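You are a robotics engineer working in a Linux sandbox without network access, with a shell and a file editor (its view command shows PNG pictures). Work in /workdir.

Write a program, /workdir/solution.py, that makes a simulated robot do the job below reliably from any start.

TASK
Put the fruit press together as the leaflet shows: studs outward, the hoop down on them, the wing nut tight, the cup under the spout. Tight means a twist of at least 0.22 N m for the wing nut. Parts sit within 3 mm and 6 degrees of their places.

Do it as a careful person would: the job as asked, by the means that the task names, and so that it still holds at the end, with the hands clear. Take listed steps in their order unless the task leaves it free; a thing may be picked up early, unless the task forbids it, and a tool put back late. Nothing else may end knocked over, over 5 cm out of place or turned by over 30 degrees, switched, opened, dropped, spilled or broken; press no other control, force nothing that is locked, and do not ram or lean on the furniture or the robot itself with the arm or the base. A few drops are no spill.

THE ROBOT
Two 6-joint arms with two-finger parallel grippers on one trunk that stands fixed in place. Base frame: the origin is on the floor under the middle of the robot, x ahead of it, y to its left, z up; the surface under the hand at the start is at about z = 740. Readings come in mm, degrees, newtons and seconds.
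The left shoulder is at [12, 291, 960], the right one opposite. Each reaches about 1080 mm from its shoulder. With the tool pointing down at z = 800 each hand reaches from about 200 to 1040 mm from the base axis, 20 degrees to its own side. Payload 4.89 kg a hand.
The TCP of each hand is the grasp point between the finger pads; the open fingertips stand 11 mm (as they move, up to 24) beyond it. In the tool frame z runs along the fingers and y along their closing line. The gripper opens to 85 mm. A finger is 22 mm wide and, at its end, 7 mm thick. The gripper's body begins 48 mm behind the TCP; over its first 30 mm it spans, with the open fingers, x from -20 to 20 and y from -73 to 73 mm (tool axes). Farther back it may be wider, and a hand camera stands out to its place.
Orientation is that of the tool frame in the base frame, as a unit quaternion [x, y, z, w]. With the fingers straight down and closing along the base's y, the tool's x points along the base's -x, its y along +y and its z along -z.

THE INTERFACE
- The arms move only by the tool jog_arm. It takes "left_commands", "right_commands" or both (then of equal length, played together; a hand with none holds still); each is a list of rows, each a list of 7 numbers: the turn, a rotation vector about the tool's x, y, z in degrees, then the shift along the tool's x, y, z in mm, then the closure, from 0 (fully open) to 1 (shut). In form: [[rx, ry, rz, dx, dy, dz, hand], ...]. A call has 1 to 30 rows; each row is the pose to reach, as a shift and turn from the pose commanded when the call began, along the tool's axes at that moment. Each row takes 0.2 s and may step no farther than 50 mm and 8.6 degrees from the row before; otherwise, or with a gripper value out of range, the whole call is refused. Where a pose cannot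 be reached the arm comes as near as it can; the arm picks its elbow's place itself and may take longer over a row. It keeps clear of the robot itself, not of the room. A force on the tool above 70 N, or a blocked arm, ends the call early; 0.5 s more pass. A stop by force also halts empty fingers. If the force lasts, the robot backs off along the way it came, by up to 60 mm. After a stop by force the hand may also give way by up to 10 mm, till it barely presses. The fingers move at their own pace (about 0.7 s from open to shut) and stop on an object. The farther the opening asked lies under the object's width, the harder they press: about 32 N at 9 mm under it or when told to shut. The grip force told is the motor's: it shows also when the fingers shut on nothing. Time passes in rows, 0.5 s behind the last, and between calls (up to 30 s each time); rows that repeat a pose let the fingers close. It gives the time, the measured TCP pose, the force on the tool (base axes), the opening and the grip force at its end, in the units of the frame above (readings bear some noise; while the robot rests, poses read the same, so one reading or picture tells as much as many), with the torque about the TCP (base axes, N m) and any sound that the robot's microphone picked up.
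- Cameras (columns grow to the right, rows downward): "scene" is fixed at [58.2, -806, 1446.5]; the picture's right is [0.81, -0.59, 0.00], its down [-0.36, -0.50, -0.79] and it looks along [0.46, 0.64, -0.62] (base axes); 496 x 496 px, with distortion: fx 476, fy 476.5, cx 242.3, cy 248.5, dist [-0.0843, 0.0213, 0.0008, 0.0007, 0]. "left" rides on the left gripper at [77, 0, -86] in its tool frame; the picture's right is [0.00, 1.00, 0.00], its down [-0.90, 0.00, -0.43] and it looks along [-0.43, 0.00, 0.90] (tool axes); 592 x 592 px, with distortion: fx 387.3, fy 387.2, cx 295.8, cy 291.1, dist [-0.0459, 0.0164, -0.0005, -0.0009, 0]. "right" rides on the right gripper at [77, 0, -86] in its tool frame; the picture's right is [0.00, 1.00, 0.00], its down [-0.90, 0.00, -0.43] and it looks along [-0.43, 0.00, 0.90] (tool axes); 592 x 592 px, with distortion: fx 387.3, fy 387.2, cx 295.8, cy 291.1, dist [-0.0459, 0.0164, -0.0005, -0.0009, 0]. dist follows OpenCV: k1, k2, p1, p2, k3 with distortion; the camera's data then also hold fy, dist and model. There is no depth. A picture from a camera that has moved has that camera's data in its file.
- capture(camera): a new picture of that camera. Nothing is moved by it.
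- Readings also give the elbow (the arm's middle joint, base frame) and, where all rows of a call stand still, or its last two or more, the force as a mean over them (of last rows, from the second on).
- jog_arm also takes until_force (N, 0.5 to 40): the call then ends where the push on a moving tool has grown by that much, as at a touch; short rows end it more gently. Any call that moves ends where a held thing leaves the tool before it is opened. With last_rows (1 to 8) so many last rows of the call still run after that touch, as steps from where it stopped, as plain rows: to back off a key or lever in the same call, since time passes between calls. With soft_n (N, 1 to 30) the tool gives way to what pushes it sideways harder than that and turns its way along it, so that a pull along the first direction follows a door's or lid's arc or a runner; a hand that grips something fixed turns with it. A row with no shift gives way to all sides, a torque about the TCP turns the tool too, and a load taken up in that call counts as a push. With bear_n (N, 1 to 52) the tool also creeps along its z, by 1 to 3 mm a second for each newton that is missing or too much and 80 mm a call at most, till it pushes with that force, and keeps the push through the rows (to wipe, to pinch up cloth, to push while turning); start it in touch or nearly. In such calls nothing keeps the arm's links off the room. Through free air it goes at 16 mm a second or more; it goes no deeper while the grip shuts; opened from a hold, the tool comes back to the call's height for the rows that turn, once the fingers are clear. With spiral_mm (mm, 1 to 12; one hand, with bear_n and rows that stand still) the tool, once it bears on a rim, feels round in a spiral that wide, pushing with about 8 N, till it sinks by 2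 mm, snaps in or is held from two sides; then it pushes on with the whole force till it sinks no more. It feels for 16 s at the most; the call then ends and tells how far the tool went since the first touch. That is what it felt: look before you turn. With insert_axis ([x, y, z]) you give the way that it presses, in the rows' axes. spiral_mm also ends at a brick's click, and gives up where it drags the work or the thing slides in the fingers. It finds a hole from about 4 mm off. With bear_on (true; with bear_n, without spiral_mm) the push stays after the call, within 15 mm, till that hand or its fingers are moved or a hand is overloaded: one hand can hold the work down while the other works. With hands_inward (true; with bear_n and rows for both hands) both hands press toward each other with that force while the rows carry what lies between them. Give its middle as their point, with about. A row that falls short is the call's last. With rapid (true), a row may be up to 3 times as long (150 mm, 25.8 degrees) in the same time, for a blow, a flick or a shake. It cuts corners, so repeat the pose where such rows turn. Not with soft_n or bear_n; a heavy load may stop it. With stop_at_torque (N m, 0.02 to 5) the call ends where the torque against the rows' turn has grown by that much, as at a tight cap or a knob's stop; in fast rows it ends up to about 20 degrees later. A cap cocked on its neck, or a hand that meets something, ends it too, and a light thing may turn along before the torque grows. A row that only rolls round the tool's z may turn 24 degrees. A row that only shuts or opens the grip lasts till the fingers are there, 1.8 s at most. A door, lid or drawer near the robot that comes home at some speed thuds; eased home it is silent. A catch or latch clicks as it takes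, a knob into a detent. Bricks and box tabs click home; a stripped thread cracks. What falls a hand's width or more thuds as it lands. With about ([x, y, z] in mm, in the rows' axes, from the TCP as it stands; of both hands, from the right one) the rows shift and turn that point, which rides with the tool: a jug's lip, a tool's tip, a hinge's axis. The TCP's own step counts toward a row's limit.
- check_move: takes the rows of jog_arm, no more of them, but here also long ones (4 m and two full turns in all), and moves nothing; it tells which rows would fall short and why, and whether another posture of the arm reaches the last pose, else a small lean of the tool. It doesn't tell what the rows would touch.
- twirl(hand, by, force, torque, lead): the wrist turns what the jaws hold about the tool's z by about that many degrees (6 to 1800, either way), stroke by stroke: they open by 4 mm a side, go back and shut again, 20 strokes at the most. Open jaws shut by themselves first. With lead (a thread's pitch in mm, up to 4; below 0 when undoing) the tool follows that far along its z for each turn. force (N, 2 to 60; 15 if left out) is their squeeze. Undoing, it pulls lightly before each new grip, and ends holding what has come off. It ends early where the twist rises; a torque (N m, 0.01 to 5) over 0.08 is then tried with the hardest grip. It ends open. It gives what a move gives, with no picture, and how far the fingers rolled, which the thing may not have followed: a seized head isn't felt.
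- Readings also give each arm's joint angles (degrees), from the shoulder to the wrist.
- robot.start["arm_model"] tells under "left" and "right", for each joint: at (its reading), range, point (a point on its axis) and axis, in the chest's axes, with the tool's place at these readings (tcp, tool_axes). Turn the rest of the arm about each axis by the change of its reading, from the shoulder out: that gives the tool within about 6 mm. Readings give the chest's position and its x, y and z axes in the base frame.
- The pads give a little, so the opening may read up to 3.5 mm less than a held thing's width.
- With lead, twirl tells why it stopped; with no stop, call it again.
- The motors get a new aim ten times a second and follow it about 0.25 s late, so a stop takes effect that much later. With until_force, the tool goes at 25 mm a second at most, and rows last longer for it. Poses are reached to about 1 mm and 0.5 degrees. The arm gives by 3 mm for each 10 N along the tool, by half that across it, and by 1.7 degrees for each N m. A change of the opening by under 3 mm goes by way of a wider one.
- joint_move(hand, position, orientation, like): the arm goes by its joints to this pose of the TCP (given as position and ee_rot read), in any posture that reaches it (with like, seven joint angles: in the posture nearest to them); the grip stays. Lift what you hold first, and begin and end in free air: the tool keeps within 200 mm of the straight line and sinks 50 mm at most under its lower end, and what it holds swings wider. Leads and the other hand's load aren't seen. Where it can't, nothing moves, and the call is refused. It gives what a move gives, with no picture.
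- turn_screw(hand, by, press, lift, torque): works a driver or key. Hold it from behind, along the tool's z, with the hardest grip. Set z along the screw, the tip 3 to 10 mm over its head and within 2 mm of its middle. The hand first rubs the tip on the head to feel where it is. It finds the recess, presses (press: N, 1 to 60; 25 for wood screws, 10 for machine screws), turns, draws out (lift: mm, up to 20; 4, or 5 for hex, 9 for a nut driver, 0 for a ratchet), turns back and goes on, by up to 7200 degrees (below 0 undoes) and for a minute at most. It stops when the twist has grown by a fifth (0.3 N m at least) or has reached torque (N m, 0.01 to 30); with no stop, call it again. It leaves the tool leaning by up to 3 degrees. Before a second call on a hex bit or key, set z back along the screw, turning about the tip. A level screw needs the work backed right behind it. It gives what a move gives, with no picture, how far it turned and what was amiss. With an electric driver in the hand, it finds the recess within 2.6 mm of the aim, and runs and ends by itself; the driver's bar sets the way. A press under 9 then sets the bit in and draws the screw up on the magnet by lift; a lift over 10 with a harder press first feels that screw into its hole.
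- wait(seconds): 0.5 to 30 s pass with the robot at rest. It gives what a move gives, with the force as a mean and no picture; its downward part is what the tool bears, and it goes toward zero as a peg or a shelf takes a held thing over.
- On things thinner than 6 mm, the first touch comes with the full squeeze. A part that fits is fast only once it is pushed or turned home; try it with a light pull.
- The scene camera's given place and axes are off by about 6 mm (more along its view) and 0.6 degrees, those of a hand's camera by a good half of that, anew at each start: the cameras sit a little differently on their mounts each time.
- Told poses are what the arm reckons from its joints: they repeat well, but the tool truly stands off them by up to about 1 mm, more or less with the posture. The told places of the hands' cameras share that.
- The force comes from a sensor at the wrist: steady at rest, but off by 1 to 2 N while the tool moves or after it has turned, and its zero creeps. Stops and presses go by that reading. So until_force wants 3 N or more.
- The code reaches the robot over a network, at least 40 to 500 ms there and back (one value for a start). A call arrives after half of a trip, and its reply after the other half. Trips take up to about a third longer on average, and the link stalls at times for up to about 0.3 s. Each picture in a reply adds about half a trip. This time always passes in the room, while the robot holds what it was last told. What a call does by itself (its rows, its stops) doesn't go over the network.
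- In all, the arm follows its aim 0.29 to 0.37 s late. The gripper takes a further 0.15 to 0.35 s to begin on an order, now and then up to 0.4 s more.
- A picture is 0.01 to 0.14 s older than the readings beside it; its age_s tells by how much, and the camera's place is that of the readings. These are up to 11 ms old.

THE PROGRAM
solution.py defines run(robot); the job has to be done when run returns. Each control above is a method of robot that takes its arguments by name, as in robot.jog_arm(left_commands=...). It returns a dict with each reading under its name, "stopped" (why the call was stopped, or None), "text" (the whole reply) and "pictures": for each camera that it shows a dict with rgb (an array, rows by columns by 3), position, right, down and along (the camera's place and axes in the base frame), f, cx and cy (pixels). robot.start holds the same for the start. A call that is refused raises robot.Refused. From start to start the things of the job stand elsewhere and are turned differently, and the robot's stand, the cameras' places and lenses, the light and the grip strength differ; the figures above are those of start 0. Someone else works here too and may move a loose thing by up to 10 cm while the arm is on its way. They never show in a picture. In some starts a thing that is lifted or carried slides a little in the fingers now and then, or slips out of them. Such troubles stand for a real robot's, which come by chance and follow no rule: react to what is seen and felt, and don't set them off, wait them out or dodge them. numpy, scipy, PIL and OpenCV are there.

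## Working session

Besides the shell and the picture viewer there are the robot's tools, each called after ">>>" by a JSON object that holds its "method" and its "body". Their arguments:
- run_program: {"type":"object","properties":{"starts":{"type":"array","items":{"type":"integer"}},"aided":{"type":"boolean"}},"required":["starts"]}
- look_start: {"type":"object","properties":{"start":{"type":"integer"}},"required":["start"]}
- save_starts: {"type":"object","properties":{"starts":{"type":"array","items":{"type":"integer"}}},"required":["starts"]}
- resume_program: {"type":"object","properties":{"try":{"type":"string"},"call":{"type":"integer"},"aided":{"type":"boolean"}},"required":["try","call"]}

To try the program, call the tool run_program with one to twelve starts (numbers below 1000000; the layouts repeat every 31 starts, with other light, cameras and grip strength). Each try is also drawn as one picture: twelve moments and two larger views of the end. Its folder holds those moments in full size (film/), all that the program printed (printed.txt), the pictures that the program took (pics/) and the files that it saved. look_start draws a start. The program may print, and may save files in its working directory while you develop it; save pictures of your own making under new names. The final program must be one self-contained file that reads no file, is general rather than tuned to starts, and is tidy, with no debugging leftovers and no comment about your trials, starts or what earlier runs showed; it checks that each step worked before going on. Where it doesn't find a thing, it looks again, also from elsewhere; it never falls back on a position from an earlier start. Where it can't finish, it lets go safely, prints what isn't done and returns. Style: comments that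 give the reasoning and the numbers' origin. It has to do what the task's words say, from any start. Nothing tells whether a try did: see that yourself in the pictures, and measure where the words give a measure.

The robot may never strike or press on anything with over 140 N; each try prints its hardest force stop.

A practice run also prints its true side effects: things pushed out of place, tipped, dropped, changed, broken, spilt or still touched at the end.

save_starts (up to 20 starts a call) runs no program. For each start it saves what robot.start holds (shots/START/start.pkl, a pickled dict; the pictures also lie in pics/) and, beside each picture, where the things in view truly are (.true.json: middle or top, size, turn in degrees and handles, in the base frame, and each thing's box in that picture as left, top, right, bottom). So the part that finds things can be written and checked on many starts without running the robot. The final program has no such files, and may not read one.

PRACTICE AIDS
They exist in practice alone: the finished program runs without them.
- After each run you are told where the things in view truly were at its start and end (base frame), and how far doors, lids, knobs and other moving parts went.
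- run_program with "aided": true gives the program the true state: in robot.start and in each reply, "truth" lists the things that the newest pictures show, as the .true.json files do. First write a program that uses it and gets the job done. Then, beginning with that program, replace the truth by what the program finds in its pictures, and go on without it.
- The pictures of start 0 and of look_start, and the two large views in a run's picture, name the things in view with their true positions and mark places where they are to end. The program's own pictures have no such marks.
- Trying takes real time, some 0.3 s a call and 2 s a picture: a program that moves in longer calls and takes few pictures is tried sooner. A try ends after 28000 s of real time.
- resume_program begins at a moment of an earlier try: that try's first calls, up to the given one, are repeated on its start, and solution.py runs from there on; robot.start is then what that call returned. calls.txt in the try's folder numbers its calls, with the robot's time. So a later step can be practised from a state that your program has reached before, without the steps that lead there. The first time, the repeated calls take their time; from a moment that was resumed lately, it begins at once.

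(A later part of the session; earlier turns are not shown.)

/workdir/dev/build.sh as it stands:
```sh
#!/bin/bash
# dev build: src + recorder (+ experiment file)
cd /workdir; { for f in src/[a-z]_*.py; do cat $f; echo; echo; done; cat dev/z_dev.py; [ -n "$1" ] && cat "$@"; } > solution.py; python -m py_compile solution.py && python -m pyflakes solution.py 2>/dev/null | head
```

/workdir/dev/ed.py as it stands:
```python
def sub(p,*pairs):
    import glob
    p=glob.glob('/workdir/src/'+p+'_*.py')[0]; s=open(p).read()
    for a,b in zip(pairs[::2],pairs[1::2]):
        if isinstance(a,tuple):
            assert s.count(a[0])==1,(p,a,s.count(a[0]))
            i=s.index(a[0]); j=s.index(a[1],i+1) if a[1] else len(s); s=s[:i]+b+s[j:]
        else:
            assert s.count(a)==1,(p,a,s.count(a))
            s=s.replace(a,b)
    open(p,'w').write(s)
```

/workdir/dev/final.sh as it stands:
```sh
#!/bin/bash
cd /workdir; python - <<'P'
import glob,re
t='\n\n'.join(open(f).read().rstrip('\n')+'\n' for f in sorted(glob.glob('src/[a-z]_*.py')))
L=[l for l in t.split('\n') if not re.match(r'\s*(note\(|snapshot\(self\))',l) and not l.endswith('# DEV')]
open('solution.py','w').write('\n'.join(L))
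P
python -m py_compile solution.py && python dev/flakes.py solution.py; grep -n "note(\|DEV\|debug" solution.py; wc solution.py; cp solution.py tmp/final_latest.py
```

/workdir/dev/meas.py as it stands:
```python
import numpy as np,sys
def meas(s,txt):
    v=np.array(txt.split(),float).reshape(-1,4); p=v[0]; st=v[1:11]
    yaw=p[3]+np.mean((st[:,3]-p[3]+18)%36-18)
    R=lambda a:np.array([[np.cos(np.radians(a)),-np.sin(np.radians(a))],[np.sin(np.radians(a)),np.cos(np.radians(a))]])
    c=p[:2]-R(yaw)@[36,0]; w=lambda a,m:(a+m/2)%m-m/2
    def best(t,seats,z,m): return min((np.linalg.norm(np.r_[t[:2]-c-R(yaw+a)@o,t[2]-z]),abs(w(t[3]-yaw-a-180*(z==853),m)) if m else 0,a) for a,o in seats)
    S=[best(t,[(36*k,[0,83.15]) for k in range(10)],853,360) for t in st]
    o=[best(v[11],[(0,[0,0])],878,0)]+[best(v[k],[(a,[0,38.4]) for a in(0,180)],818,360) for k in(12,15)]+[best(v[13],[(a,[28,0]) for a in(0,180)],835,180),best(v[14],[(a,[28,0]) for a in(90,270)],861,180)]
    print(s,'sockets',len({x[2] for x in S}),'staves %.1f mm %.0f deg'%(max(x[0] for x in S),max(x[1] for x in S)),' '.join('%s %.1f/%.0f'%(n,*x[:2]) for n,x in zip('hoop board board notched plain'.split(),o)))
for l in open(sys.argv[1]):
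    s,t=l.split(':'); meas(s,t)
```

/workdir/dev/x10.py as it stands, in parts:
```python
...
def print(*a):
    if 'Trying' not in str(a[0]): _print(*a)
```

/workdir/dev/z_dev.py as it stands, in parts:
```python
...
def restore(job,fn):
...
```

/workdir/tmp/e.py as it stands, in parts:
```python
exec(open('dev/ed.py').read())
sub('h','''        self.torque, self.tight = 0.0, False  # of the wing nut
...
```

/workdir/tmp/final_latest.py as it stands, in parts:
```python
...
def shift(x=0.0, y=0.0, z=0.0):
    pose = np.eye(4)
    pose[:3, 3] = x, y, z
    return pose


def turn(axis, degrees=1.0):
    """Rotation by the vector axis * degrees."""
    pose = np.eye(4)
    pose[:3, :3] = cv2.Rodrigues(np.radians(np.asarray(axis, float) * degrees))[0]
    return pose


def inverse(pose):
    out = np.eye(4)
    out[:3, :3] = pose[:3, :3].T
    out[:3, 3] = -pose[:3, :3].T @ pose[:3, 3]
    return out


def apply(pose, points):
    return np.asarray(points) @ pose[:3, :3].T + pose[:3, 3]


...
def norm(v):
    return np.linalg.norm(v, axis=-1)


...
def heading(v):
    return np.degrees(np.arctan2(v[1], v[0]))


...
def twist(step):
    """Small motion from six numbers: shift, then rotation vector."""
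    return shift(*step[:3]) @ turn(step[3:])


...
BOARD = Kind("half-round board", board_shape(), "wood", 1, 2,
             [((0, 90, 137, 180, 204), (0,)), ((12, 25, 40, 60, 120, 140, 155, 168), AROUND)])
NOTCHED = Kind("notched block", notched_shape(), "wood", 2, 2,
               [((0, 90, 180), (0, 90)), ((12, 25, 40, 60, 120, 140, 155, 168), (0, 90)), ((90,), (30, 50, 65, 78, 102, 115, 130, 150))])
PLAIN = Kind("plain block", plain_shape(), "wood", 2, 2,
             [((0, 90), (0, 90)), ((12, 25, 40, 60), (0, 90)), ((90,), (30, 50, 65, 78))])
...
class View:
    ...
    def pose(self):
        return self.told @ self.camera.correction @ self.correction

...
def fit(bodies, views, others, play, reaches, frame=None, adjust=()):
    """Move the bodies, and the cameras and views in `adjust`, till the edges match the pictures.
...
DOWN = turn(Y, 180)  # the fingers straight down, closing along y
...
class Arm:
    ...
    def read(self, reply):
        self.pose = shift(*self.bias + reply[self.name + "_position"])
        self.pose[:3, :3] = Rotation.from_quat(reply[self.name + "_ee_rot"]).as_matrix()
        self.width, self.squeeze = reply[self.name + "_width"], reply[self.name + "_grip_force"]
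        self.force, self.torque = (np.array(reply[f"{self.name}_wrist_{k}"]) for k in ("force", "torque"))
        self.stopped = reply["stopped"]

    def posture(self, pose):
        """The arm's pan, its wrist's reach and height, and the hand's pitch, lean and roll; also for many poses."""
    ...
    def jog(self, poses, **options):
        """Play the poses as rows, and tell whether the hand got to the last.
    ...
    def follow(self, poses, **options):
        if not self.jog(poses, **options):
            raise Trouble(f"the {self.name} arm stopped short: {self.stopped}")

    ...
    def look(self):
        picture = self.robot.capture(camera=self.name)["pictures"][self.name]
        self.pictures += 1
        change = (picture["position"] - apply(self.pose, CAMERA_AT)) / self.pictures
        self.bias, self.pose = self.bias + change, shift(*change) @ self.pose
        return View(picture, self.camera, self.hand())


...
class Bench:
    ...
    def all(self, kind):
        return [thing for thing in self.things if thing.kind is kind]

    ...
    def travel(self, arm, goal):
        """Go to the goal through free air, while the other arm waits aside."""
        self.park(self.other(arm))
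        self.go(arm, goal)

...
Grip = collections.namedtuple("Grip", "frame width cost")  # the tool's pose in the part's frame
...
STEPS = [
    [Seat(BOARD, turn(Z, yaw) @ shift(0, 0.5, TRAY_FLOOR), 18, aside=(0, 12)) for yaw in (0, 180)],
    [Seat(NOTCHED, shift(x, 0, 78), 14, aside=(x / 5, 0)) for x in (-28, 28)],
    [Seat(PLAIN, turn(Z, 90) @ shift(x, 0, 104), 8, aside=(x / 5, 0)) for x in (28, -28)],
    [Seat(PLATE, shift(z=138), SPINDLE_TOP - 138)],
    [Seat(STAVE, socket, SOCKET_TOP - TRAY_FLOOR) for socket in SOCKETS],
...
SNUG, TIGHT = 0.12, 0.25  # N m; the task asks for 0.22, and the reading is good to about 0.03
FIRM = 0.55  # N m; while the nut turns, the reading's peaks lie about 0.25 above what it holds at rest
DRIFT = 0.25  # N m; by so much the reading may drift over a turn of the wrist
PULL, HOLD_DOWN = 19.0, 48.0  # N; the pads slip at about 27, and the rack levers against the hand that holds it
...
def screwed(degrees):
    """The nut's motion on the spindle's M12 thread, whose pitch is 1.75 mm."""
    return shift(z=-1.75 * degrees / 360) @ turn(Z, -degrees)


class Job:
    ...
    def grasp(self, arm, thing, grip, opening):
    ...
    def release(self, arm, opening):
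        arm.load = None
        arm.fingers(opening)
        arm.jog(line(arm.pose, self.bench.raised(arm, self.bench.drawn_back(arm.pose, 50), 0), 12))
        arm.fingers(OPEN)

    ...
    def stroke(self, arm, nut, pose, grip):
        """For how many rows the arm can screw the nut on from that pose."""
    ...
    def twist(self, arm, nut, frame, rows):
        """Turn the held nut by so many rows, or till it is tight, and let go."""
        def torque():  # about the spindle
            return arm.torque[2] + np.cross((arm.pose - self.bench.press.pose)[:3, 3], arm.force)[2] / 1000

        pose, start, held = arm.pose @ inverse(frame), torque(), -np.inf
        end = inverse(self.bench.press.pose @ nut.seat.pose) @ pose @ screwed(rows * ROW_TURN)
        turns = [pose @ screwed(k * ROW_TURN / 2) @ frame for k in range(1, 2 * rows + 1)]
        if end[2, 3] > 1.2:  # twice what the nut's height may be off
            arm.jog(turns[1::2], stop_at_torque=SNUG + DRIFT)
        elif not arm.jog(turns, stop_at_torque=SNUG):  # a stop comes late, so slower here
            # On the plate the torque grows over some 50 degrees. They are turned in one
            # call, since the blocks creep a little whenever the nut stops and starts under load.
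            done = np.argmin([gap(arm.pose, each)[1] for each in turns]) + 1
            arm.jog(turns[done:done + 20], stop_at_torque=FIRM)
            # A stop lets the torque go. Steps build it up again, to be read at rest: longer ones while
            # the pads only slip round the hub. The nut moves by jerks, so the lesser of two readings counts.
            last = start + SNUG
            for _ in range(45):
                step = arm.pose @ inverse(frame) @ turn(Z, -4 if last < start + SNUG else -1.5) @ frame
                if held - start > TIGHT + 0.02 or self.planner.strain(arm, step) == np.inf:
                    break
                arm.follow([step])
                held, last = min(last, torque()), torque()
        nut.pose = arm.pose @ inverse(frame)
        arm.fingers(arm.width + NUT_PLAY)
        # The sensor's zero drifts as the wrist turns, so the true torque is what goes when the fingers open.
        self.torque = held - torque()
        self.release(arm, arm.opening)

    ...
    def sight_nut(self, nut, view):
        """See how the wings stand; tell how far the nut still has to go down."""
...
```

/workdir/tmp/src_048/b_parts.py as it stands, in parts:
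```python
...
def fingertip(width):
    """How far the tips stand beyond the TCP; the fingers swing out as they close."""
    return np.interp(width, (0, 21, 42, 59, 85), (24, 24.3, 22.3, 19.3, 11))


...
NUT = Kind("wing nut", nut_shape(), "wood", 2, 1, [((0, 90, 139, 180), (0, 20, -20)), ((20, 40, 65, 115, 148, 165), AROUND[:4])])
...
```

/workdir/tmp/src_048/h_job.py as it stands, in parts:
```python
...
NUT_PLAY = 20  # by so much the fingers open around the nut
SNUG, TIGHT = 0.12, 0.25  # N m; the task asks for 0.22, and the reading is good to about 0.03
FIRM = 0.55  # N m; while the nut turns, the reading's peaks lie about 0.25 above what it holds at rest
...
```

```bash
cd /workdir && sed -i 's/c=p\[:2\]-R(yaw)@\[36,0\];/c=0.25*(p[:2]-R(yaw)@[36,0])+0.75*st[:,:2].mean(0);/' dev/meas.py && python dev/meas.py tmp/t039.txt | cut -d' ' -f1,9- && echo && python dev/meas.py tmp/t048.txt | cut -d' ' -f1,9- ; sed -n 1,60p src/b_parts.py
cat > dev/x14.py <<'E'
def experiment(robot):
    r,n,skew,firm=open('/workdir/tmp/variant.txt').read().split()[:4]; skew=float(skew); globals()['FIRM']=float(firm)
    job=Job(robot); restore(job,f'/workdir/runs/{r}/at/{n}.pkl'); b=job.bench; _QUIET[0]=False
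    nut=b.all(NUT)[0]; nut.seat=STEPS[6][0]; arm=min(b.arms,key=lambda a:norm(a.pose[:3,3]-nut.centre))
    def stack():
        T=robot.last['truth']
        return ' | '.join('%s %s %s'%(t['name'][:2],t['centre'][:2],t['yaw']) for t in T if t['name'][:2] in('ha','no','pl'))
    def take(skew):
        job.sight_nut(nut,arm.look()); print('yaw %.0f'%(heading(nut.pose[:,0])%180),stack())
        G=[Grip(turn(Z,yaw+skew)@shift(z=8)@DOWN@shift(z=-fingertip(24.6)),24.6,0) for yaw in (0,180)]
        rows,g=max([(job.stroke(arm,nut,nut.pose,g),g) for g in G],key=lambda e:e[0])
        b.travel(arm,shift(z=50)@nut.pose@g.frame); job.grasp(arm,nut,g,44.6); return rows,g.frame
    rows,frame=take(skew); job.twist(arm,nut,frame,rows)
    job.sight_nut(nut,arm.look()); print('yaw %.0f'%(heading(nut.pose[:,0])%180),stack())
    for k in range(2): robot.wait(seconds=30); arm.look(); print(stack())
E
dev/build.sh dev/x14.py; echo "040_start1139 324 -25 0.55" > tmp/variant.txt
```

```text
246 hoop 1.1/0 board 0.6/0 board 0.5/0 notched 0.5/0 plain 1.1/2
247 hoop 1.0/0 board 0.5/1 board 1.2/0 notched 1.1/1 plain 1.0/2
248 hoop 2.1/0 board 0.9/0 board 1.9/0 notched 0.8/1 plain 0.8/1
249 hoop 1.3/0 board 0.5/1 board 1.0/1 notched 1.2/0 plain 0.5/1
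250 hoop 1.4/0 board 1.2/1 board 2.5/0 notched 0.3/0 plain 0.8/0
251 hoop 1.6/0 board 0.4/1 board 1.3/1 notched 1.1/0 plain 0.6/2
252 hoop 1.0/0 board 0.1/0 board 1.6/0 notched 1.1/0 plain 1.7/1
253 hoop 1.7/0 board 1.0/1 board 0.5/0 notched 0.9/0 plain 0.8/0
254 hoop 0.3/0 board 1.2/0 board 0.7/1 notched 1.3/1 plain 0.9/2
255 hoop 1.2/0 board 0.9/1 board 1.4/1 notched 0.8/0 plain 1.2/2

256 hoop 1.5/0 board 0.6/0 board 2.0/0 notched 1.0/0 plain 1.0/1
257 hoop 0.3/0 board 0.4/1 board 1.7/1 notched 1.2/0 plain 0.3/2
258 hoop 1.1/0 board 0.9/1 board 0.8/1 notched 1.3/1 plain 1.0/2
260 hoop 1.0/0 board 1.2/1 board 1.0/1 notched 1.8/1 plain 0.5/3
261 hoop 0.9/0 board 1.2/0 board 0.8/0 notched 1.3/0 plain 1.4/1
262 hoop 1.1/0 board 0.4/0 board 2.3/0 notched 0.9/0 plain 1.5/1
263 hoop 1.1/0 board 1.9/1 board 1.4/1 notched 1.1/1 plain 0.6/2
264 hoop 0.8/0 board 0.6/1 board 3.2/1 notched 2.4/2 plain 0.9/1
265 hoop 0.9/0 board 0.4/0 board 1.1/1 notched 0.5/0 plain 1.1/1
# --------------------------------------------------------------------------
# The kit. Sizes were measured in close-up pictures. The press's frame has its
# origin on the table under the spindle and its x toward the spout; a part's
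# frame has its origin under it and its z up as the part sits in the press.
# --------------------------------------------------------------------------

BASE_TOP, TRAY_FLOOR, SOCKET_TOP, SPINDLE_TOP, TRAY_RADIUS = 16.0, 64.0, 82.0, 170.0, 109.7
SOCKETS = [turn(Z, 36 * k) @ shift(0, 80, TRAY_FLOOR) for k in range(10)]
CUP_SEAT = shift(152.5, 0, BASE_TOP)
STUD = np.array([0, 8.0, 63.2])
SIDEWAYS = turn(Z, 90) @ turn(X, 90)  # extrudes a y-z profile along x


def press_shape():
    shape = Shape(5).box(-117.5, 189.5, -115.5, 115.5, 0, BASE_TOP - 0.7)
    shape.wall(circle(TRAY_RADIUS, 48), circle(105.6, 48), 61, 76.2)
    shape.prism(circle(106, 24), 60, TRAY_FLOOR, edges=False)
    for socket in SOCKETS:
        shape.wall(rectangle(-19.5, 19.5, -8.5, 8.5), rectangle(-16.4, 16.4, -5.4, 5.4),
                   0, SOCKET_TOP - TRAY_FLOOR, socket)
    shape.box(-65.4, 65.4, -6, 6, TRAY_FLOOR, 72).prism(circle(6, 16), 72, SPINDLE_TOP - 2.5)
    shape.wall(circle(30, 24), circle(26, 24), -0.3, 3.4, CUP_SEAT)
    shape.box(109, 135, 10, 13, 61, 73.6).box(109, 135, -13, -10, 61, 73.6)
    shape.box(109, 135, -10, 10, 60, TRAY_FLOOR, edges=False).finish()
    # The two edges of a thin wall are told apart by its lit top.
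    height, radius = shape.points[:, 2], norm(shape.points[:, :2])
    shape.ridge = (shape.side_a[:, 2] > 0.9) & (height > 17) & (height < 100) & (abs(radius - TRAY_RADIUS) > 1)
    return shape


def rack_shape():
    shape = Shape(6).box(-124.5, 124.5, -45.5, 45.5, 0, 9.6)
    for y in (-35.3, -16, 16, 35.3):
        shape.box(-124.5, 124.5, y - 2.4, y + 2.4, 9.6, 25.6)
    return shape.finish()


def leaflet_shape():
    shape = Shape(10).box(0, 304, -212, 212, -3, 0, shift(z=2) @ turn(Y, -60))
    # Its stand counts as solid, or a printed part may pass for a real one that pokes through the sheet.
    return shape.prism(np.array([(4, 0), (188, 0), (154, 260)]), -211, 211, turn(X, 90), edges=False).finish()


def board_shape():
    shape = Shape(3).prism(circle(68.8, 24, 5.8, 174.2), 0, 13.8)
    for x0, x1 in ((-51.8, -41.2), (-14.7, 14.7), (41.2, 51.8)):
        shape.box(x0, x1, 22.3, 37.4, 13.8, 27.7)
    return shape.finish()


def notched_shape():
    half = [(54, 0), (54, 34), (41.2, 34), (41.2, 26), (14.8, 26), (14.8, 34)]
    profile = np.array(half + [(-y, z) for y, z in reversed(half)])
    shape = Shape(3).prism(profile, -12, 12, SIDEWAYS, solid=False)
    for y0, y1, top in ((-54, 54, 26), (-54, -41.2, 34), (-14.8, 14.8, 34), (41.2, 54, 34)):
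        shape.box(-12, 12, y0, y1, 0, top, edges=False)
    return shape.finish()


def plain_shape():
```

>>> {"method": "resume_program", "body": {"try": "040_start1139", "call": 324, "aided": true}}

```text
start 1139: the program ran to its end; ended at 781 s after 21 calls; force stops 0; side effects: none; picture: runs/049_start1139/film.png
truly, at the start (base frame, mm): press base middle [770.0, -56.0, 825.0], turned -90.0 degrees; basket stave middle [731.0, 476.0, 789.0], turned 79.0 degrees; basket stave middle [601.0, 152.0, 799.0], turned -76.0 degrees; basket stave middle [816.0, 143.0, 789.0], turned -95.0 degrees; basket stave middle [715.0, 320.0, 789.0], turned -49.0 degrees; basket stave middle [559.0, -25.0, 789.0], turned -66.0 degrees; basket stave middle [738.0, 215.0, 789.0], turned 47.0 degrees; basket stave middle [528.0, 333.0, 789.0], turned 14.0 degrees; basket stave middle [703.0, 156.0, 789.0], turned -116.0 degrees; basket stave middle [955.0, 51.0, 789.0], turned -173.0 degrees; basket stave middle [647.0, 454.0, 789.0], turned -38.0 degrees; iron hoop middle [973.0, 298.0, 748.0], turned -162.0 degrees; half round board middle [604.0, -319.0, 754.0], turned 3.0 degrees; notched block middle [857.0, -306.0, 757.0], turned -110.0 degrees; plain block middle [853.0, -423.0, 757.0], turned -13.0 degrees; half round board middle [682.0, -511.0, 754.0], turned -66.0 degrees
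truly, at the end (base frame, mm): press base middle [770.0, -56.0, 825.0], turned -90.0 degrees; basket stave middle [731.0, 476.0, 789.0], turned 79.0 degrees; basket stave middle [601.0, 152.0, 799.0], turned -76.0 degrees; basket stave middle [816.0, 143.0, 789.0], turned -95.0 degrees; basket stave middle [715.0, 320.0, 789.0], turned -49.0 degrees; basket stave middle [559.0, -25.0, 789.0], turned -66.0 degrees; basket stave middle [738.0, 215.0, 789.0], turned 47.0 degrees; basket stave middle [528.0, 333.0, 789.0], turned 14.0 degrees; basket stave middle [703.0, 156.0, 789.0], turned -116.0 degrees; basket stave middle [955.0, 51.0, 789.0], turned -173.0 degrees; basket stave middle [647.0, 454.0, 789.0], turned -38.0 degrees; iron hoop middle [973.0, 298.0, 748.0], turned -162.0 degrees; half round board middle [731.0, -20.0, 818.0], turned 90.0 degrees; notched block middle [771.0, 7.0, 835.0], turned -91.0 degrees; plain block middle [798.0, -22.0, 861.0], turned -1.0 degrees; half round board middle [807.0, -22.0, 818.0], turned -90.0 degrees
1   press [-0.2 0.3 -0.3 0 0 0] 0.79
1   nut 0.27 [-0.2 0.2 -0.2] 0.54
yaw 37 ha [731.0, -20.0] 90.0 | no [770.0, 7.0] -90.0 | pl [798.0, -21.0] 1.0 | ha [808.0, -20.0] -90.0
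6   width 23.30 24.60
9     ~tq 0.22 -138.32 24.70
10     ~tq 0.25 -139.81 24.70
11     ~tq 0.41 -141.04 24.70
12     ~tq 0.43 -142.32 24.70
12   stroke 20 None 0.43 [0.4 0.7 -0.4] -142.32
13   torque 0.41
17   press [-0.2 -0.1 0.1 0 0 0] 0.78
17   nut 0.00 [-0.2 0.2 -0.6] 0.66
yaw 95 ha [731.0, -20.0] 90.0 | no [771.0, 7.0] -91.0 | pl [798.0, -22.0] -1.0 | ha [807.0, -22.0] -90.0
ha [731.0, -20.0] 90.0 | no [771.0, 7.0] -91.0 | pl [798.0, -22.0] -1.0 | ha [807.0, -22.0] -90.0
ha [731.0, -20.0] 90.0 | no [771.0, 7.0] -91.0 | pl [798.0, -22.0] -1.0 | ha [807.0, -22.0] -90.0
21 END real 75 cpu 1 clock 781
```

```bash
cd /workdir && cat > dev/x14.py <<'E'
def experiment(robot):
    r,n,skew,firm,speed,first=open('/workdir/tmp/variant.txt').read().split()[:6]; skew,firm,speed,first=map(float,(skew,firm,speed,first))
    job=Job(robot); restore(job,f'/workdir/runs/{r}/at/{n}.pkl'); b=job.bench
    nut=b.all(NUT)[0]; nut.seat=STEPS[6][0]; arm=min(b.arms,key=lambda a:norm(a.pose[:3,3]-nut.centre))
    def torque(): return arm.torque[2]+np.cross((arm.pose-b.press.pose)[:3,3],arm.force)[2]/1000
    def stack():
        v=arm.look(); job.sight_nut(nut,v); o=[]; T=robot.last['truth']
        for t in b.things:
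            if t.kind in (BOARD,NOTCHED,PLAIN) and t.seat:
                fit([t],[v],b.things,(3,3,.2,.2,.2,3),(6,4,3,3)); d=t.centre-apply(b.press.pose@t.seat.pose,t.shape.centre); o.append('%s %.1f %.1f'%(t.kind.name[:2],*d[:2]))
        print('yaw %.0f'%(heading(nut.pose[:,0])%180),' | '.join(o),'  TRUE',' | '.join('%s %d %d %d'%(t['name'][:2],*t['centre'][:2],t['yaw']) for t in T if t['name'][:2] in('ha','no','pl')))
    stack()
    G=[Grip(turn(Z,yaw+skew)@shift(z=8)@DOWN@shift(z=-fingertip(24.6)),24.6,0) for yaw in (0,180)]
    rows,g=max([(job.stroke(arm,nut,nut.pose,g),g) for g in G],key=lambda e:e[0]); frame=g.frame
    b.travel(arm,shift(z=50)@nut.pose@g.frame); job.grasp(arm,nut,g,44.6)
    pose=arm.pose@inverse(frame); r0=arm.posture(arm.pose)[5]; ang=lambda:abs(arm.posture(arm.pose)[5]-r0)
    arm.jog([pose@screwed(k*4)@frame for k in range(1,2*rows+1)],stop_at_torque=SNUG); o=['snug@%.0f'%ang()]
    arm.jog([pose@screwed(a)@frame for a in np.arange(ang()+speed,8*rows,speed)][:20],stop_at_torque=firm); o.append('firm@%.0f %s'%(ang(),bool(arm.stopped)))
    held,last=-1,SNUG
    for k in range(30):
        if held>0.27: break
        arm.follow([arm.pose@inverse(frame)@turn(Z,-first if k==0 else -4 if last<SNUG else -1.5)@frame]); held,last=min(last,torque()),torque(); o.append('%d'%(100*last))
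    print(*o,'@%.0f'%ang()); nut.pose=arm.pose@inverse(frame); job.release(arm,arm.width+20); stack()
E
dev/build.sh dev/x14.py; echo "040_start1139 324 -25 0.42 4 2.5" > tmp/variant.txt
```

```text
(no output)
```

>>> {"method": "resume_program", "body": {"try": "040_start1139", "call": 324, "aided": true}}

```text
start 1139: the program ran to its end; ended at 716 s after 16 calls; force stops 0; side effects: none; picture: runs/050_start1139/film.png
truly, at the start (base frame, mm): press base middle [770.0, -56.0, 825.0], turned -90.0 degrees; basket stave middle [731.0, 476.0, 789.0], turned 79.0 degrees; basket stave middle [601.0, 152.0, 799.0], turned -76.0 degrees; basket stave middle [816.0, 143.0, 789.0], turned -95.0 degrees; basket stave middle [715.0, 320.0, 789.0], turned -49.0 degrees; basket stave middle [559.0, -25.0, 789.0], turned -66.0 degrees; basket stave middle [738.0, 215.0, 789.0], turned 47.0 degrees; basket stave middle [528.0, 333.0, 789.0], turned 14.0 degrees; basket stave middle [703.0, 156.0, 789.0], turned -116.0 degrees; basket stave middle [955.0, 51.0, 789.0], turned -173.0 degrees; basket stave middle [647.0, 454.0, 789.0], turned -38.0 degrees; iron hoop middle [973.0, 298.0, 748.0], turned -162.0 degrees; half round board middle [604.0, -319.0, 754.0], turned 3.0 degrees; notched block middle [857.0, -306.0, 757.0], turned -110.0 degrees; plain block middle [853.0, -423.0, 757.0], turned -13.0 degrees; half round board middle [682.0, -511.0, 754.0], turned -66.0 degrees
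truly, at the end (base frame, mm): press base middle [770.0, -56.0, 825.0], turned -90.0 degrees; basket stave middle [731.0, 476.0, 789.0], turned 79.0 degrees; basket stave middle [601.0, 152.0, 799.0], turned -76.0 degrees; basket stave middle [816.0, 143.0, 789.0], turned -95.0 degrees; basket stave middle [715.0, 320.0, 789.0], turned -49.0 degrees; basket stave middle [559.0, -25.0, 789.0], turned -66.0 degrees; basket stave middle [738.0, 215.0, 789.0], turned 47.0 degrees; basket stave middle [528.0, 333.0, 789.0], turned 14.0 degrees; basket stave middle [703.0, 156.0, 789.0], turned -116.0 degrees; basket stave middle [955.0, 51.0, 789.0], turned -173.0 degrees; basket stave middle [647.0, 454.0, 789.0], turned -38.0 degrees; iron hoop middle [973.0, 298.0, 748.0], turned -162.0 degrees; half round board middle [731.0, -20.0, 818.0], turned 90.0 degrees; notched block middle [770.0, 7.0, 835.0], turned -90.0 degrees; plain block middle [798.0, -21.0, 861.0], turned 0.0 degrees; half round board middle [808.0, -21.0, 818.0], turned -90.0 degrees
yaw 37 ha -0.8 -0.1 | pl 0.1 -0.9 | pl -0.1 -0.8 | no -0.5 0.6 | no -0.9 -0.4 | ha -0.2 -0.1   TRUE ha 731 -20 90 | no 770 7 -90 | pl 798 -21 1 | ha 808 -20 -90
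snug@56 firm@99 True 23 21 31 35 @105
yaw 111 ha -0.8 -0.1 | pl 0.1 -1.1 | pl 0.7 -0.5 | no -0.2 -0.7 | no 0.2 -0.8 | ha -1.0 -0.6   TRUE ha 731 -20 90 | no 770 7 -90 | pl 798 -21 0 | ha 808 -21 -90
```

```bash
cd /workdir && echo "040_start1139 324 -25 0.35 7.9 2.5" > tmp/variant.txt
```

```text
(no output)
```

>>> {"method": "resume_program", "body": {"try": "040_start1139", "call": 324, "aided": true}}

```text
start 1139: the program ran to its end; ended at 715 s after 18 calls; force stops 0; side effects: none; picture: runs/051_start1139/film.png
truly, at the start (base frame, mm): press base middle [770.0, -56.0, 825.0], turned -90.0 degrees; basket stave middle [731.0, 476.0, 789.0], turned 79.0 degrees; basket stave middle [601.0, 152.0, 799.0], turned -76.0 degrees; basket stave middle [816.0, 143.0, 789.0], turned -95.0 degrees; basket stave middle [715.0, 320.0, 789.0], turned -49.0 degrees; basket stave middle [559.0, -25.0, 789.0], turned -66.0 degrees; basket stave middle [738.0, 215.0, 789.0], turned 47.0 degrees; basket stave middle [528.0, 333.0, 789.0], turned 14.0 degrees; basket stave middle [703.0, 156.0, 789.0], turned -116.0 degrees; basket stave middle [955.0, 51.0, 789.0], turned -173.0 degrees; basket stave middle [647.0, 454.0, 789.0], turned -38.0 degrees; iron hoop middle [973.0, 298.0, 748.0], turned -162.0 degrees; half round board middle [604.0, -319.0, 754.0], turned 3.0 degrees; notched block middle [857.0, -306.0, 757.0], turned -110.0 degrees; plain block middle [853.0, -423.0, 757.0], turned -13.0 degrees; half round board middle [682.0, -511.0, 754.0], turned -66.0 degrees
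truly, at the end (base frame, mm): press base middle [770.0, -56.0, 825.0], turned -90.0 degrees; basket stave middle [731.0, 476.0, 789.0], turned 79.0 degrees; basket stave middle [601.0, 152.0, 799.0], turned -76.0 degrees; basket stave middle [816.0, 143.0, 789.0], turned -95.0 degrees; basket stave middle [715.0, 320.0, 789.0], turned -49.0 degrees; basket stave middle [559.0, -25.0, 789.0], turned -66.0 degrees; basket stave middle [738.0, 215.0, 789.0], turned 47.0 degrees; basket stave middle [528.0, 333.0, 789.0], turned 14.0 degrees; basket stave middle [703.0, 156.0, 789.0], turned -116.0 degrees; basket stave middle [955.0, 51.0, 789.0], turned -173.0 degrees; basket stave middle [647.0, 454.0, 789.0], turned -38.0 degrees; iron hoop middle [973.0, 298.0, 748.0], turned -162.0 degrees; half round board middle [731.0, -20.0, 818.0], turned 90.0 degrees; notched block middle [770.0, 7.0, 835.0], turned -90.0 degrees; plain block middle [798.0, -21.0, 861.0], turned 0.0 degrees; half round board middle [807.0, -21.0, 818.0], turned -90.0 degrees
yaw 37 ha -0.8 -0.1 | pl 0.1 -0.9 | pl -0.1 -0.8 | no -0.5 0.6 | no -0.9 -0.4 | ha -0.2 -0.1   TRUE ha 731 -20 90 | no 770 7 -90 | pl 798 -21 1 | ha 808 -20 -90
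snug@61 firm@99 True 20 24 17 25 31 33 @107
yaw 109 ha -0.8 -0.1 | pl 0.0 -1.1 | pl 1.0 -0.6 | no -0.2 -0.8 | no 0.3 -0.8 | ha -1.1 -0.9   TRUE ha 731 -20 90 | no 770 7 -90 | pl 798 -21 0 | ha 807 -21 -90
```

```bash
cd /workdir && echo "040_start1139 324 0 0.45 4 2.5" > tmp/variant.txt
```

```text
(no output)
```

>>> {"method": "resume_program", "body": {"try": "040_start1139", "call": 324, "aided": true}}

```text
start 1139: the program ran to its end; ended at 719 s after 16 calls; force stops 0; side effects: none; picture: runs/052_start1139/film.png
truly, at the start (base frame, mm): press base middle [770.0, -56.0, 825.0], turned -90.0 degrees; basket stave middle [731.0, 476.0, 789.0], turned 79.0 degrees; basket stave middle [601.0, 152.0, 799.0], turned -76.0 degrees; basket stave middle [816.0, 143.0, 789.0], turned -95.0 degrees; basket stave middle [715.0, 320.0, 789.0], turned -49.0 degrees; basket stave middle [559.0, -25.0, 789.0], turned -66.0 degrees; basket stave middle [738.0, 215.0, 789.0], turned 47.0 degrees; basket stave middle [528.0, 333.0, 789.0], turned 14.0 degrees; basket stave middle [703.0, 156.0, 789.0], turned -116.0 degrees; basket stave middle [955.0, 51.0, 789.0], turned -173.0 degrees; basket stave middle [647.0, 454.0, 789.0], turned -38.0 degrees; iron hoop middle [973.0, 298.0, 748.0], turned -162.0 degrees; half round board middle [604.0, -319.0, 754.0], turned 3.0 degrees; notched block middle [857.0, -306.0, 757.0], turned -110.0 degrees; plain block middle [853.0, -423.0, 757.0], turned -13.0 degrees; half round board middle [682.0, -511.0, 754.0], turned -66.0 degrees
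truly, at the end (base frame, mm): press base middle [770.0, -56.0, 825.0], turned -90.0 degrees; basket stave middle [731.0, 476.0, 789.0], turned 79.0 degrees; basket stave middle [601.0, 152.0, 799.0], turned -76.0 degrees; basket stave middle [816.0, 143.0, 789.0], turned -95.0 degrees; basket stave middle [715.0, 320.0, 789.0], turned -49.0 degrees; basket stave middle [559.0, -25.0, 789.0], turned -66.0 degrees; basket stave middle [738.0, 215.0, 789.0], turned 47.0 degrees; basket stave middle [528.0, 333.0, 789.0], turned 14.0 degrees; basket stave middle [703.0, 156.0, 789.0], turned -116.0 degrees; basket stave middle [955.0, 51.0, 789.0], turned -173.0 degrees; basket stave middle [647.0, 454.0, 789.0], turned -38.0 degrees; iron hoop middle [973.0, 298.0, 748.0], turned -162.0 degrees; half round board middle [731.0, -20.0, 818.0], turned 90.0 degrees; notched block middle [770.0, 7.0, 835.0], turned -90.0 degrees; plain block middle [798.0, -21.0, 861.0], turned 0.0 degrees; half round board middle [807.0, -21.0, 818.0], turned -90.0 degrees
yaw 37 ha -0.8 -0.1 | pl 0.1 -0.9 | pl -0.1 -0.8 | no -0.5 0.6 | no -0.9 -0.4 | ha -0.2 -0.1   TRUE ha 731 -20 90 | no 770 7 -90 | pl 798 -21 1 | ha 808 -20 -90
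snug@58 firm@129 True 26 31 33 @134
yaw 107 ha -0.8 -0.0 | pl 0.1 -1.1 | pl 0.9 -0.5 | no -0.3 -0.7 | no 0.2 -0.8 | ha -1.1 -0.7   TRUE ha 731 -20 90 | no 770 7 -90 | pl 798 -21 0 | ha 807 -21 -90
```

```bash
cd /workdir && echo "040_start1139 324 25 0.45 4 2.5" > tmp/variant.txt
```

```text
(no output)
```

>>> {"method": "resume_program", "body": {"try": "040_start1139", "call": 324, "aided": true}}

```text
start 1139: the program ran to its end; ended at 720 s after 18 calls; force stops 0; side effects: none; picture: runs/053_start1139/film.png
truly, at the start (base frame, mm): press base middle [770.0, -56.0, 825.0], turned -90.0 degrees; basket stave middle [731.0, 476.0, 789.0], turned 79.0 degrees; basket stave middle [601.0, 152.0, 799.0], turned -76.0 degrees; basket stave middle [816.0, 143.0, 789.0], turned -95.0 degrees; basket stave middle [715.0, 320.0, 789.0], turned -49.0 degrees; basket stave middle [559.0, -25.0, 789.0], turned -66.0 degrees; basket stave middle [738.0, 215.0, 789.0], turned 47.0 degrees; basket stave middle [528.0, 333.0, 789.0], turned 14.0 degrees; basket stave middle [703.0, 156.0, 789.0], turned -116.0 degrees; basket stave middle [955.0, 51.0, 789.0], turned -173.0 degrees; basket stave middle [647.0, 454.0, 789.0], turned -38.0 degrees; iron hoop middle [973.0, 298.0, 748.0], turned -162.0 degrees; half round board middle [604.0, -319.0, 754.0], turned 3.0 degrees; notched block middle [857.0, -306.0, 757.0], turned -110.0 degrees; plain block middle [853.0, -423.0, 757.0], turned -13.0 degrees; half round board middle [682.0, -511.0, 754.0], turned -66.0 degrees
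truly, at the end (base frame, mm): press base middle [770.0, -56.0, 825.0], turned -90.0 degrees; basket stave middle [731.0, 476.0, 789.0], turned 79.0 degrees; basket stave middle [601.0, 152.0, 799.0], turned -76.0 degrees; basket stave middle [816.0, 143.0, 789.0], turned -95.0 degrees; basket stave middle [715.0, 320.0, 789.0], turned -49.0 degrees; basket stave middle [559.0, -25.0, 789.0], turned -66.0 degrees; basket stave middle [738.0, 215.0, 789.0], turned 47.0 degrees; basket stave middle [528.0, 333.0, 789.0], turned 14.0 degrees; basket stave middle [703.0, 156.0, 789.0], turned -116.0 degrees; basket stave middle [955.0, 51.0, 789.0], turned -173.0 degrees; basket stave middle [647.0, 454.0, 789.0], turned -38.0 degrees; iron hoop middle [973.0, 298.0, 748.0], turned -162.0 degrees; half round board middle [731.0, -20.0, 818.0], turned 90.0 degrees; notched block middle [770.0, 7.0, 835.0], turned -90.0 degrees; plain block middle [798.0, -22.0, 861.0], turned 0.0 degrees; half round board middle [807.0, -21.0, 818.0], turned -90.0 degrees
yaw 37 ha -0.8 -0.1 | pl 0.1 -0.9 | pl -0.1 -0.8 | no -0.4 0.7 | no -0.6 -0.3 | ha -0.2 -0.1   TRUE ha 731 -20 90 | no 770 7 -90 | pl 798 -21 1 | ha 808 -20 -90
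snug@63 firm@107 True 14 26 25 28 27 @114
yaw 107 ha -0.5 -0.1 | pl -0.0 -1.4 | pl 0.8 -0.7 | no -0.3 -1.3 | no 0.4 -0.6 | ha -0.8 -1.2   TRUE ha 731 -20 90 | no 770 7 -90 | pl 798 -22 0 | ha 807 -21 -90
```

```bash
cd /workdir && python - <<'P'
import pickle,glob,numpy as np
rows=[]
for d in sorted(glob.glob('runs/0[345]*_start*/log.pkl')):
    f=open(d,'rb'); L=[]
    try:
        while True: L.append(pickle.load(f))
    except Exception: pass
    L=[l for l in L if not isinstance(l[2],str)]
    for i,(n,kw,rep) in enumerate(L):
        if n=='jog_arm' and kw.get('stop_at_torque')==0.12 and rep['stopped']:
            h='right' if 'right_commands' in kw else 'left'
            j=i
            while 'stop_at_torque' in L[j][1]: j-=1
            k=i+1
            while k<len(L) and not (L[k][0]=='jog_arm' and len(L[k][1].get(h+'_commands',[]))==1): k+=1
            if k>=len(L): continue
            q=rep[h+'_ee_rot']; tilt=np.degrees(np.arccos(min(1,2*(q[0]**2+q[1]**2)-1)))
            t=lambda m:L[m][2][h+'_wrist_torque'][2]
            rows.append((t(j),t(i),t(k)))
            if abs(t(j)-t(k))>0.025 or abs(t(i)-t(k))>0.025: print(d[5:18],'tilt %2.0f start %5.2f  after stop %5.2f  opened %5.2f  calls between %d'%(tilt,t(j),t(i),t(k),k-i))
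r=np.array(rows); print(len(r),'rms start-open %.3f, stop-open %.3f mean %.3f'%(np.sqrt(np.mean((r[:,0]-r[:,2])**2)),np.sqrt(np.mean((r[:,1]-r[:,2])**2)),np.mean(r[:,1]-r[:,2])))
P
```

```text
030_start175/ tilt  0 start  0.03  after stop -0.03  opened  0.05  calls between 46
030_start175/ tilt  1 start  0.02  after stop -0.20  opened  0.01  calls between 30
030_start176/ tilt  3 start -0.01  after stop -0.10  opened -0.01  calls between 35
030_start177/ tilt  3 start -0.01  after stop  0.06  opened  0.14  calls between 46
030_start177/ tilt  2 start -0.01  after stop  0.05  opened  0.14  calls between 46
030_start177/ tilt  2 start  0.00  after stop  0.12  opened  0.18  calls between 46
030_start177/ tilt  0 start  0.01  after stop -0.10  opened  0.07  calls between 45
030_start178/ tilt  0 start  0.01  after stop  0.09  opened  0.17  calls between 46
030_start178/ tilt  0 start  0.01  after stop  0.08  opened  0.19  calls between 46
030_start178/ tilt  0 start -0.05  after stop -0.14  opened  0.02  calls between 28
030_start180/ tilt  0 start  0.04  after stop -0.11  opened  0.00  calls between 32
030_start182/ tilt  0 start  0.02  after stop -0.22  opened -0.04  calls between 26
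030_start185/ tilt  0 start  0.03  after stop -0.06  opened  0.02  calls between 40
030_start192/ tilt 25 start -0.04  after stop  0.02  opened -0.05  calls between 26
030_start192/ tilt 12 start  0.05  after stop -0.16  opened  0.08  calls between 40
030_start203/ tilt  2 start  0.01  after stop -0.08  opened  0.03  calls between 38
031_start1103 tilt 12 start  0.03  after stop -0.12  opened -0.01  calls between 10
031_start1103 tilt  2 start  0.07  after stop -0.17  opened -0.01  calls between 46
031_start1119 tilt  3 start  0.02  after stop -0.15  opened -0.03  calls between 27
031_start1121 tilt  3 start  0.00  after stop -0.11  opened -0.03  calls between 31
037_start218/ tilt  0 start  0.01  after stop  0.09  opened  0.16  calls between 46
037_start218/ tilt  3 start -0.04  after stop -0.03  opened  0.08  calls between 17
037_start218/ tilt  0 start -0.02  after stop -0.15  opened  0.02  calls between 21
037_start224/ tilt  0 start -0.02  after stop -0.06  opened  0.03  calls between 24
037_start225/ tilt 12 start  0.04  after stop -0.06  opened -0.10  calls between 44
037_start227/ tilt  3 start -0.04  after stop -0.10  opened -0.03  calls between 20
037_start229/ tilt  1 start  0.03  after stop -0.07  opened  0.05  calls between 26
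037_start230/ tilt  1 start -0.02  after stop -0.15  opened -0.04  calls between 46
037_start233/ tilt  2 start -0.01  after stop -0.13  opened -0.02  calls between 46
037_start233/ tilt  0 start  0.02  after stop -0.07  opened  0.00  calls between 16
037_start236/ tilt  4 start  0.03  after stop  0.04  opened  0.19  calls between 46
037_start236/ tilt  1 start  0.01  after stop  0.05  opened  0.20  calls between 46
037_start236/ tilt  0 start  0.05  after stop  0.07  opened  0.18  calls between 46
037_start236/ tilt  1 start -0.05  after stop -0.25  opened  0.07  calls between 27
037_start241/ tilt 12 start  0.01  after stop -0.10  opened -0.01  calls between 21
037_start243/ tilt 12 start  0.00  after stop -0.05  opened  0.01  calls between 30
037_start245/ tilt  2 start  0.03  after stop -0.14  opened -0.03  calls between 39
038_start1120 tilt  2 start  0.00  after stop -0.15  opened  0.00  calls between 29
038_start1125 tilt  0 start -0.03  after stop -0.16  opened -0.05  calls between 46
038_start1125 tilt  0 start -0.08  after stop -0.16  opened -0.02  calls between 17
038_start1127 tilt  0 start  0.07  after stop -0.13  opened -0.03  calls between 42
038_start1133 tilt  0 start  0.02  after stop -0.11  opened  0.02  calls between 29
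038_start1139 tilt  0 start -0.02  after stop -0.15  opened  0.00  calls between 14
040_start1103 tilt 25 start -0.06  after stop  0.08  opened  0.05  calls between 1
040_start1103 tilt  1 start  0.04  after stop -0.08  opened  0.00  calls between 1
040_start1103 tilt  3 start  0.01  after stop -0.16  opened -0.01  calls between 1
040_start1120 tilt  2 start -0.01  after stop -0.19  opened  0.01  calls between 1
040_start1125 tilt  2 start -0.01  after stop -0.18  opened -0.04  calls between 1
040_start1127 tilt  2 start  0.04  after stop -0.11  opened  0.02  calls between 1
040_start1133 tilt 12 start  0.01  after stop -0.03  opened  0.06  calls between 1
040_start1139 tilt  0 start -0.01  after stop -0.06  opened  0.03  calls between 1
040_start250/ tilt  0 start  0.01  after stop  0.08  opened  0.09  calls between 1
040_start250/ tilt  0 start  0.03  after stop  0.06  opened  0.09  calls between 1
040_start250/ tilt  1 start  0.00  after stop  0.03  opened  0.07  calls between 1
040_start250/ tilt  0 start  0.00  after stop -0.08  opened -0.01  calls between 1
040_start250/ tilt  0 start -0.07  after stop -0.07  opened  0.02  calls between 1
040_start254/ tilt 25 start -0.03  after stop  0.08  opened  0.09  calls between 1
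040_start254/ tilt 25 start -0.04  after stop  0.07  opened  0.07  calls between 1
040_start254/ tilt 25 start  0.04  after stop  0.04  opened  0.09  calls between 1
040_start254/ tilt 12 start -0.02  after stop  0.11  opened  0.09  calls between 1
040_start254/ tilt 25 start  0.01  after stop -0.05  opened  0.01  calls between 1
040_start254/ tilt 12 start -0.07  after stop -0.11  opened -0.01  calls between 1
040_start254/ tilt 12 start -0.06  after stop -0.02  opened  0.02  calls between 1
040_start254/ tilt 25 start -0.05  after stop -0.12  opened  0.03  calls between 1
040_start254/ tilt 25 start -0.01  after stop -0.20  opened  0.02  calls between 1
040_start254/ tilt 25 start  0.04  after stop -0.05  opened -0.01  calls between 1
040_start254/ tilt 25 start -0.13  after stop -0.05  opened  0.05  calls between 1
040_start254/ tilt 12 start -0.05  after stop -0.13  opened  0.01  calls between 1
040_start254/ tilt 25 start -0.04  after stop -0.16  opened  0.02  calls between 1
040_start254/ tilt 12 start -0.11  after stop -0.11  opened  0.02  calls between 1
040_start254/ tilt 25 start  0.07  after stop  0.10  opened  0.00  calls between 1
040_start254/ tilt 25 start -0.04  after stop -0.09  opened  0.01  calls between 1
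040_start254/ tilt 12 start -0.07  after stop -0.03  opened -0.02  calls between 1
041_start1139 tilt  0 start  0.01  after stop -0.04  opened  0.03  calls between 58
044_start1139 tilt  0 start -0.01  after stop -0.07  opened  0.01  calls between 4
045_start1139 tilt  0 start  0.03  after stop -0.10  opened  0.02  calls between 27
046_start1139 tilt  0 start -0.02  after stop -0.11  opened  0.03  calls between 10
047_start1139 tilt  0 start -0.01  after stop -0.06  opened  0.00  calls between 7
049_start1139 tilt  1 start  0.01  after stop -0.12  opened  0.01  calls between 6
050_start1139 tilt  3 start  0.01  after stop -0.08  opened  0.02  calls between 6
051_start1139 tilt  3 start  0.00  after stop -0.09  opened  0.01  calls between 8
052_start1139 tilt  2 start  0.00  after stop -0.08  opened  0.01  calls between 5
053_start1139 tilt  0 start  0.00  after stop -0.10  opened  0.01  calls between 7
83 rms start-open 0.078, stop-open 0.118 mean -0.099
```

```bash
cd /workdir && python - <<'P'
exec(open('dev/ed.py').read())
sub('h', '''FIRM = 0.55  # N m; while the nut turns, the reading's peaks lie about 0.25 above what it holds at rest
''', '''# N m; a turning nut that peaks at this then holds about 0.3. More would do harm: as
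# it turns, the boards and blocks under it creep by up to 0.7 mm for each 0.1 N m.
FIRM = 0.37
''', '''            # On the plate the torque grows over some 50 degrees. They are turned in one
            # call, since the blocks creep a little whenever the nut stops and starts under load.
''', '''            # On the plate the torque grows over some 50 degrees. They are turned in one call, whose
            # stop counts from the present reading; that is off zero, as the hand has sprung back.
''', 'stop_at_torque=FIRM)', 'stop_at_torque=float(max(SNUG, start + FIRM - torque())))')
P
dev/build.sh dev/x13.py; echo "040_start1139 324 -25" > tmp/variant.txt
```

```text
(no output)
```

>>> {"method": "resume_program", "body": {"try": "040_start1139", "call": 324, "aided": true}}

```text
start 1139: the program ran to its end; ended at 734 s after 28 calls; force stops 0; side effects: fp nut is still touched; picture: runs/054_start1139/film.png
truly, at the start (base frame, mm): press base middle [770.0, -56.0, 825.0], turned -90.0 degrees; basket stave middle [731.0, 476.0, 789.0], turned 79.0 degrees; basket stave middle [601.0, 152.0, 799.0], turned -76.0 degrees; basket stave middle [816.0, 143.0, 789.0], turned -95.0 degrees; basket stave middle [715.0, 320.0, 789.0], turned -49.0 degrees; basket stave middle [559.0, -25.0, 789.0], turned -66.0 degrees; basket stave middle [738.0, 215.0, 789.0], turned 47.0 degrees; basket stave middle [528.0, 333.0, 789.0], turned 14.0 degrees; basket stave middle [703.0, 156.0, 789.0], turned -116.0 degrees; basket stave middle [955.0, 51.0, 789.0], turned -173.0 degrees; basket stave middle [647.0, 454.0, 789.0], turned -38.0 degrees; iron hoop middle [973.0, 298.0, 748.0], turned -162.0 degrees; half round board middle [604.0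, -319.0, 754.0], turned 3.0 degrees; notched block middle [857.0, -306.0, 757.0], turned -110.0 degrees; plain block middle [853.0, -423.0, 757.0], turned -13.0 degrees; half round board middle [682.0, -511.0, 754.0], turned -66.0 degrees
truly, at the end (base frame, mm): press base middle [770.0, -56.0, 825.0], turned -90.0 degrees; basket stave middle [731.0, 476.0, 789.0], turned 79.0 degrees; basket stave middle [601.0, 152.0, 799.0], turned -76.0 degrees; basket stave middle [816.0, 143.0, 789.0], turned -95.0 degrees; basket stave middle [715.0, 320.0, 789.0], turned -49.0 degrees; basket stave middle [738.0, 215.0, 789.0], turned 47.0 degrees; basket stave middle [528.0, 333.0, 789.0], turned 14.0 degrees; basket stave middle [703.0, 156.0, 789.0], turned -116.0 degrees; basket stave middle [955.0, 51.0, 789.0], turned -173.0 degrees; basket stave middle [647.0, 454.0, 789.0], turned -38.0 degrees; iron hoop middle [973.0, 298.0, 748.0], turned -162.0 degrees; half round board middle [731.0, -20.0, 818.0], turned 90.0 degrees; notched block middle [770.0, 7.0, 835.0], turned -89.0 degrees; plain block middle [798.0, -21.0, 861.0], turned 0.0 degrees; half round board middle [807.0, -21.0, 818.0], turned -90.0 degrees; notched block middle [770.0, -49.0, 835.0], turned 90.0 degrees
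1   press [-0.2 0.3 -0.2 0 0 0] 0.80
1   nut 0.27 [-0.2 0.1 -0.2] 0.54
yaw 37 ha 0 -39 0 | no -27 0 0 | pl 1 28 1 | ha 0 38 0
6   width 23.30 24.60
rows 20 w 23.3 roll -8
9     ~tq 0.14 -113.97 23.30
10     ~tq 0.27 -115.43 23.30
11     ~tq 0.28 -116.82 23.30
11   stroke 20 None 0.28 [0.2 -0.6 -0.6] -116.82
12   torque 0.28
16   press [-0.4 0.1 0.2 0 0 0] 0.77
16   nut 0.00 [-0.3 0.2 -0.3] 0.67
yaw 108 ha 0 -39 0 | no -27 0 0 | pl 1 28 0 | ha 1 38 0
21   width 24.50 24.60
back -17 -28 -41 -30 -19 -28 -16
28 END real 65 cpu 1 clock 734
```

```bash
cd /workdir && sed -i 's/^SNUG, TIGHT = 0.12, 0.25/SNUG, TIGHT = 0.12, 0.26/' src/h_job.py && dev/final.sh && cp solution.py tmp/final_055.py && rm -rf tmp/src_055 && cp -r src tmp/src_055 && diff tmp/final_048.py solution.py
```

```text
longest line 147
  2228  14844 116467 solution.py
1738,1739c1738,1741
< SNUG, TIGHT = 0.12, 0.25  # N m; the task asks for 0.22, and the reading is good to about 0.03
< FIRM = 0.55  # N m; while the nut turns, the reading's peaks lie about 0.25 above what it holds at rest
---
> SNUG, TIGHT = 0.12, 0.26  # N m; the task asks for 0.22, and the reading is good to about 0.03
> # N m; a turning nut that peaks at this then holds about 0.3. More would do harm: as
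> # it turns, the boards and blocks under it creep by up to 0.7 mm for each 0.1 N m.
> FIRM = 0.37
2027,2028c2029,2030
<             # On the plate the torque grows over some 50 degrees. They are turned in one
<             # call, since the blocks creep a little whenever the nut stops and starts under load.
---
>             # On the plate the torque grows over some 50 degrees. They are turned in one call, whose
>             # stop counts from the present reading; that is off zero, as the hand has sprung back.
2030c2032
<             arm.jog(turns[done:done + 20], stop_at_torque=FIRM)
---
>             arm.jog(turns[done:done + 20], stop_at_torque=float(max(SNUG, start + FIRM - torque())))
```

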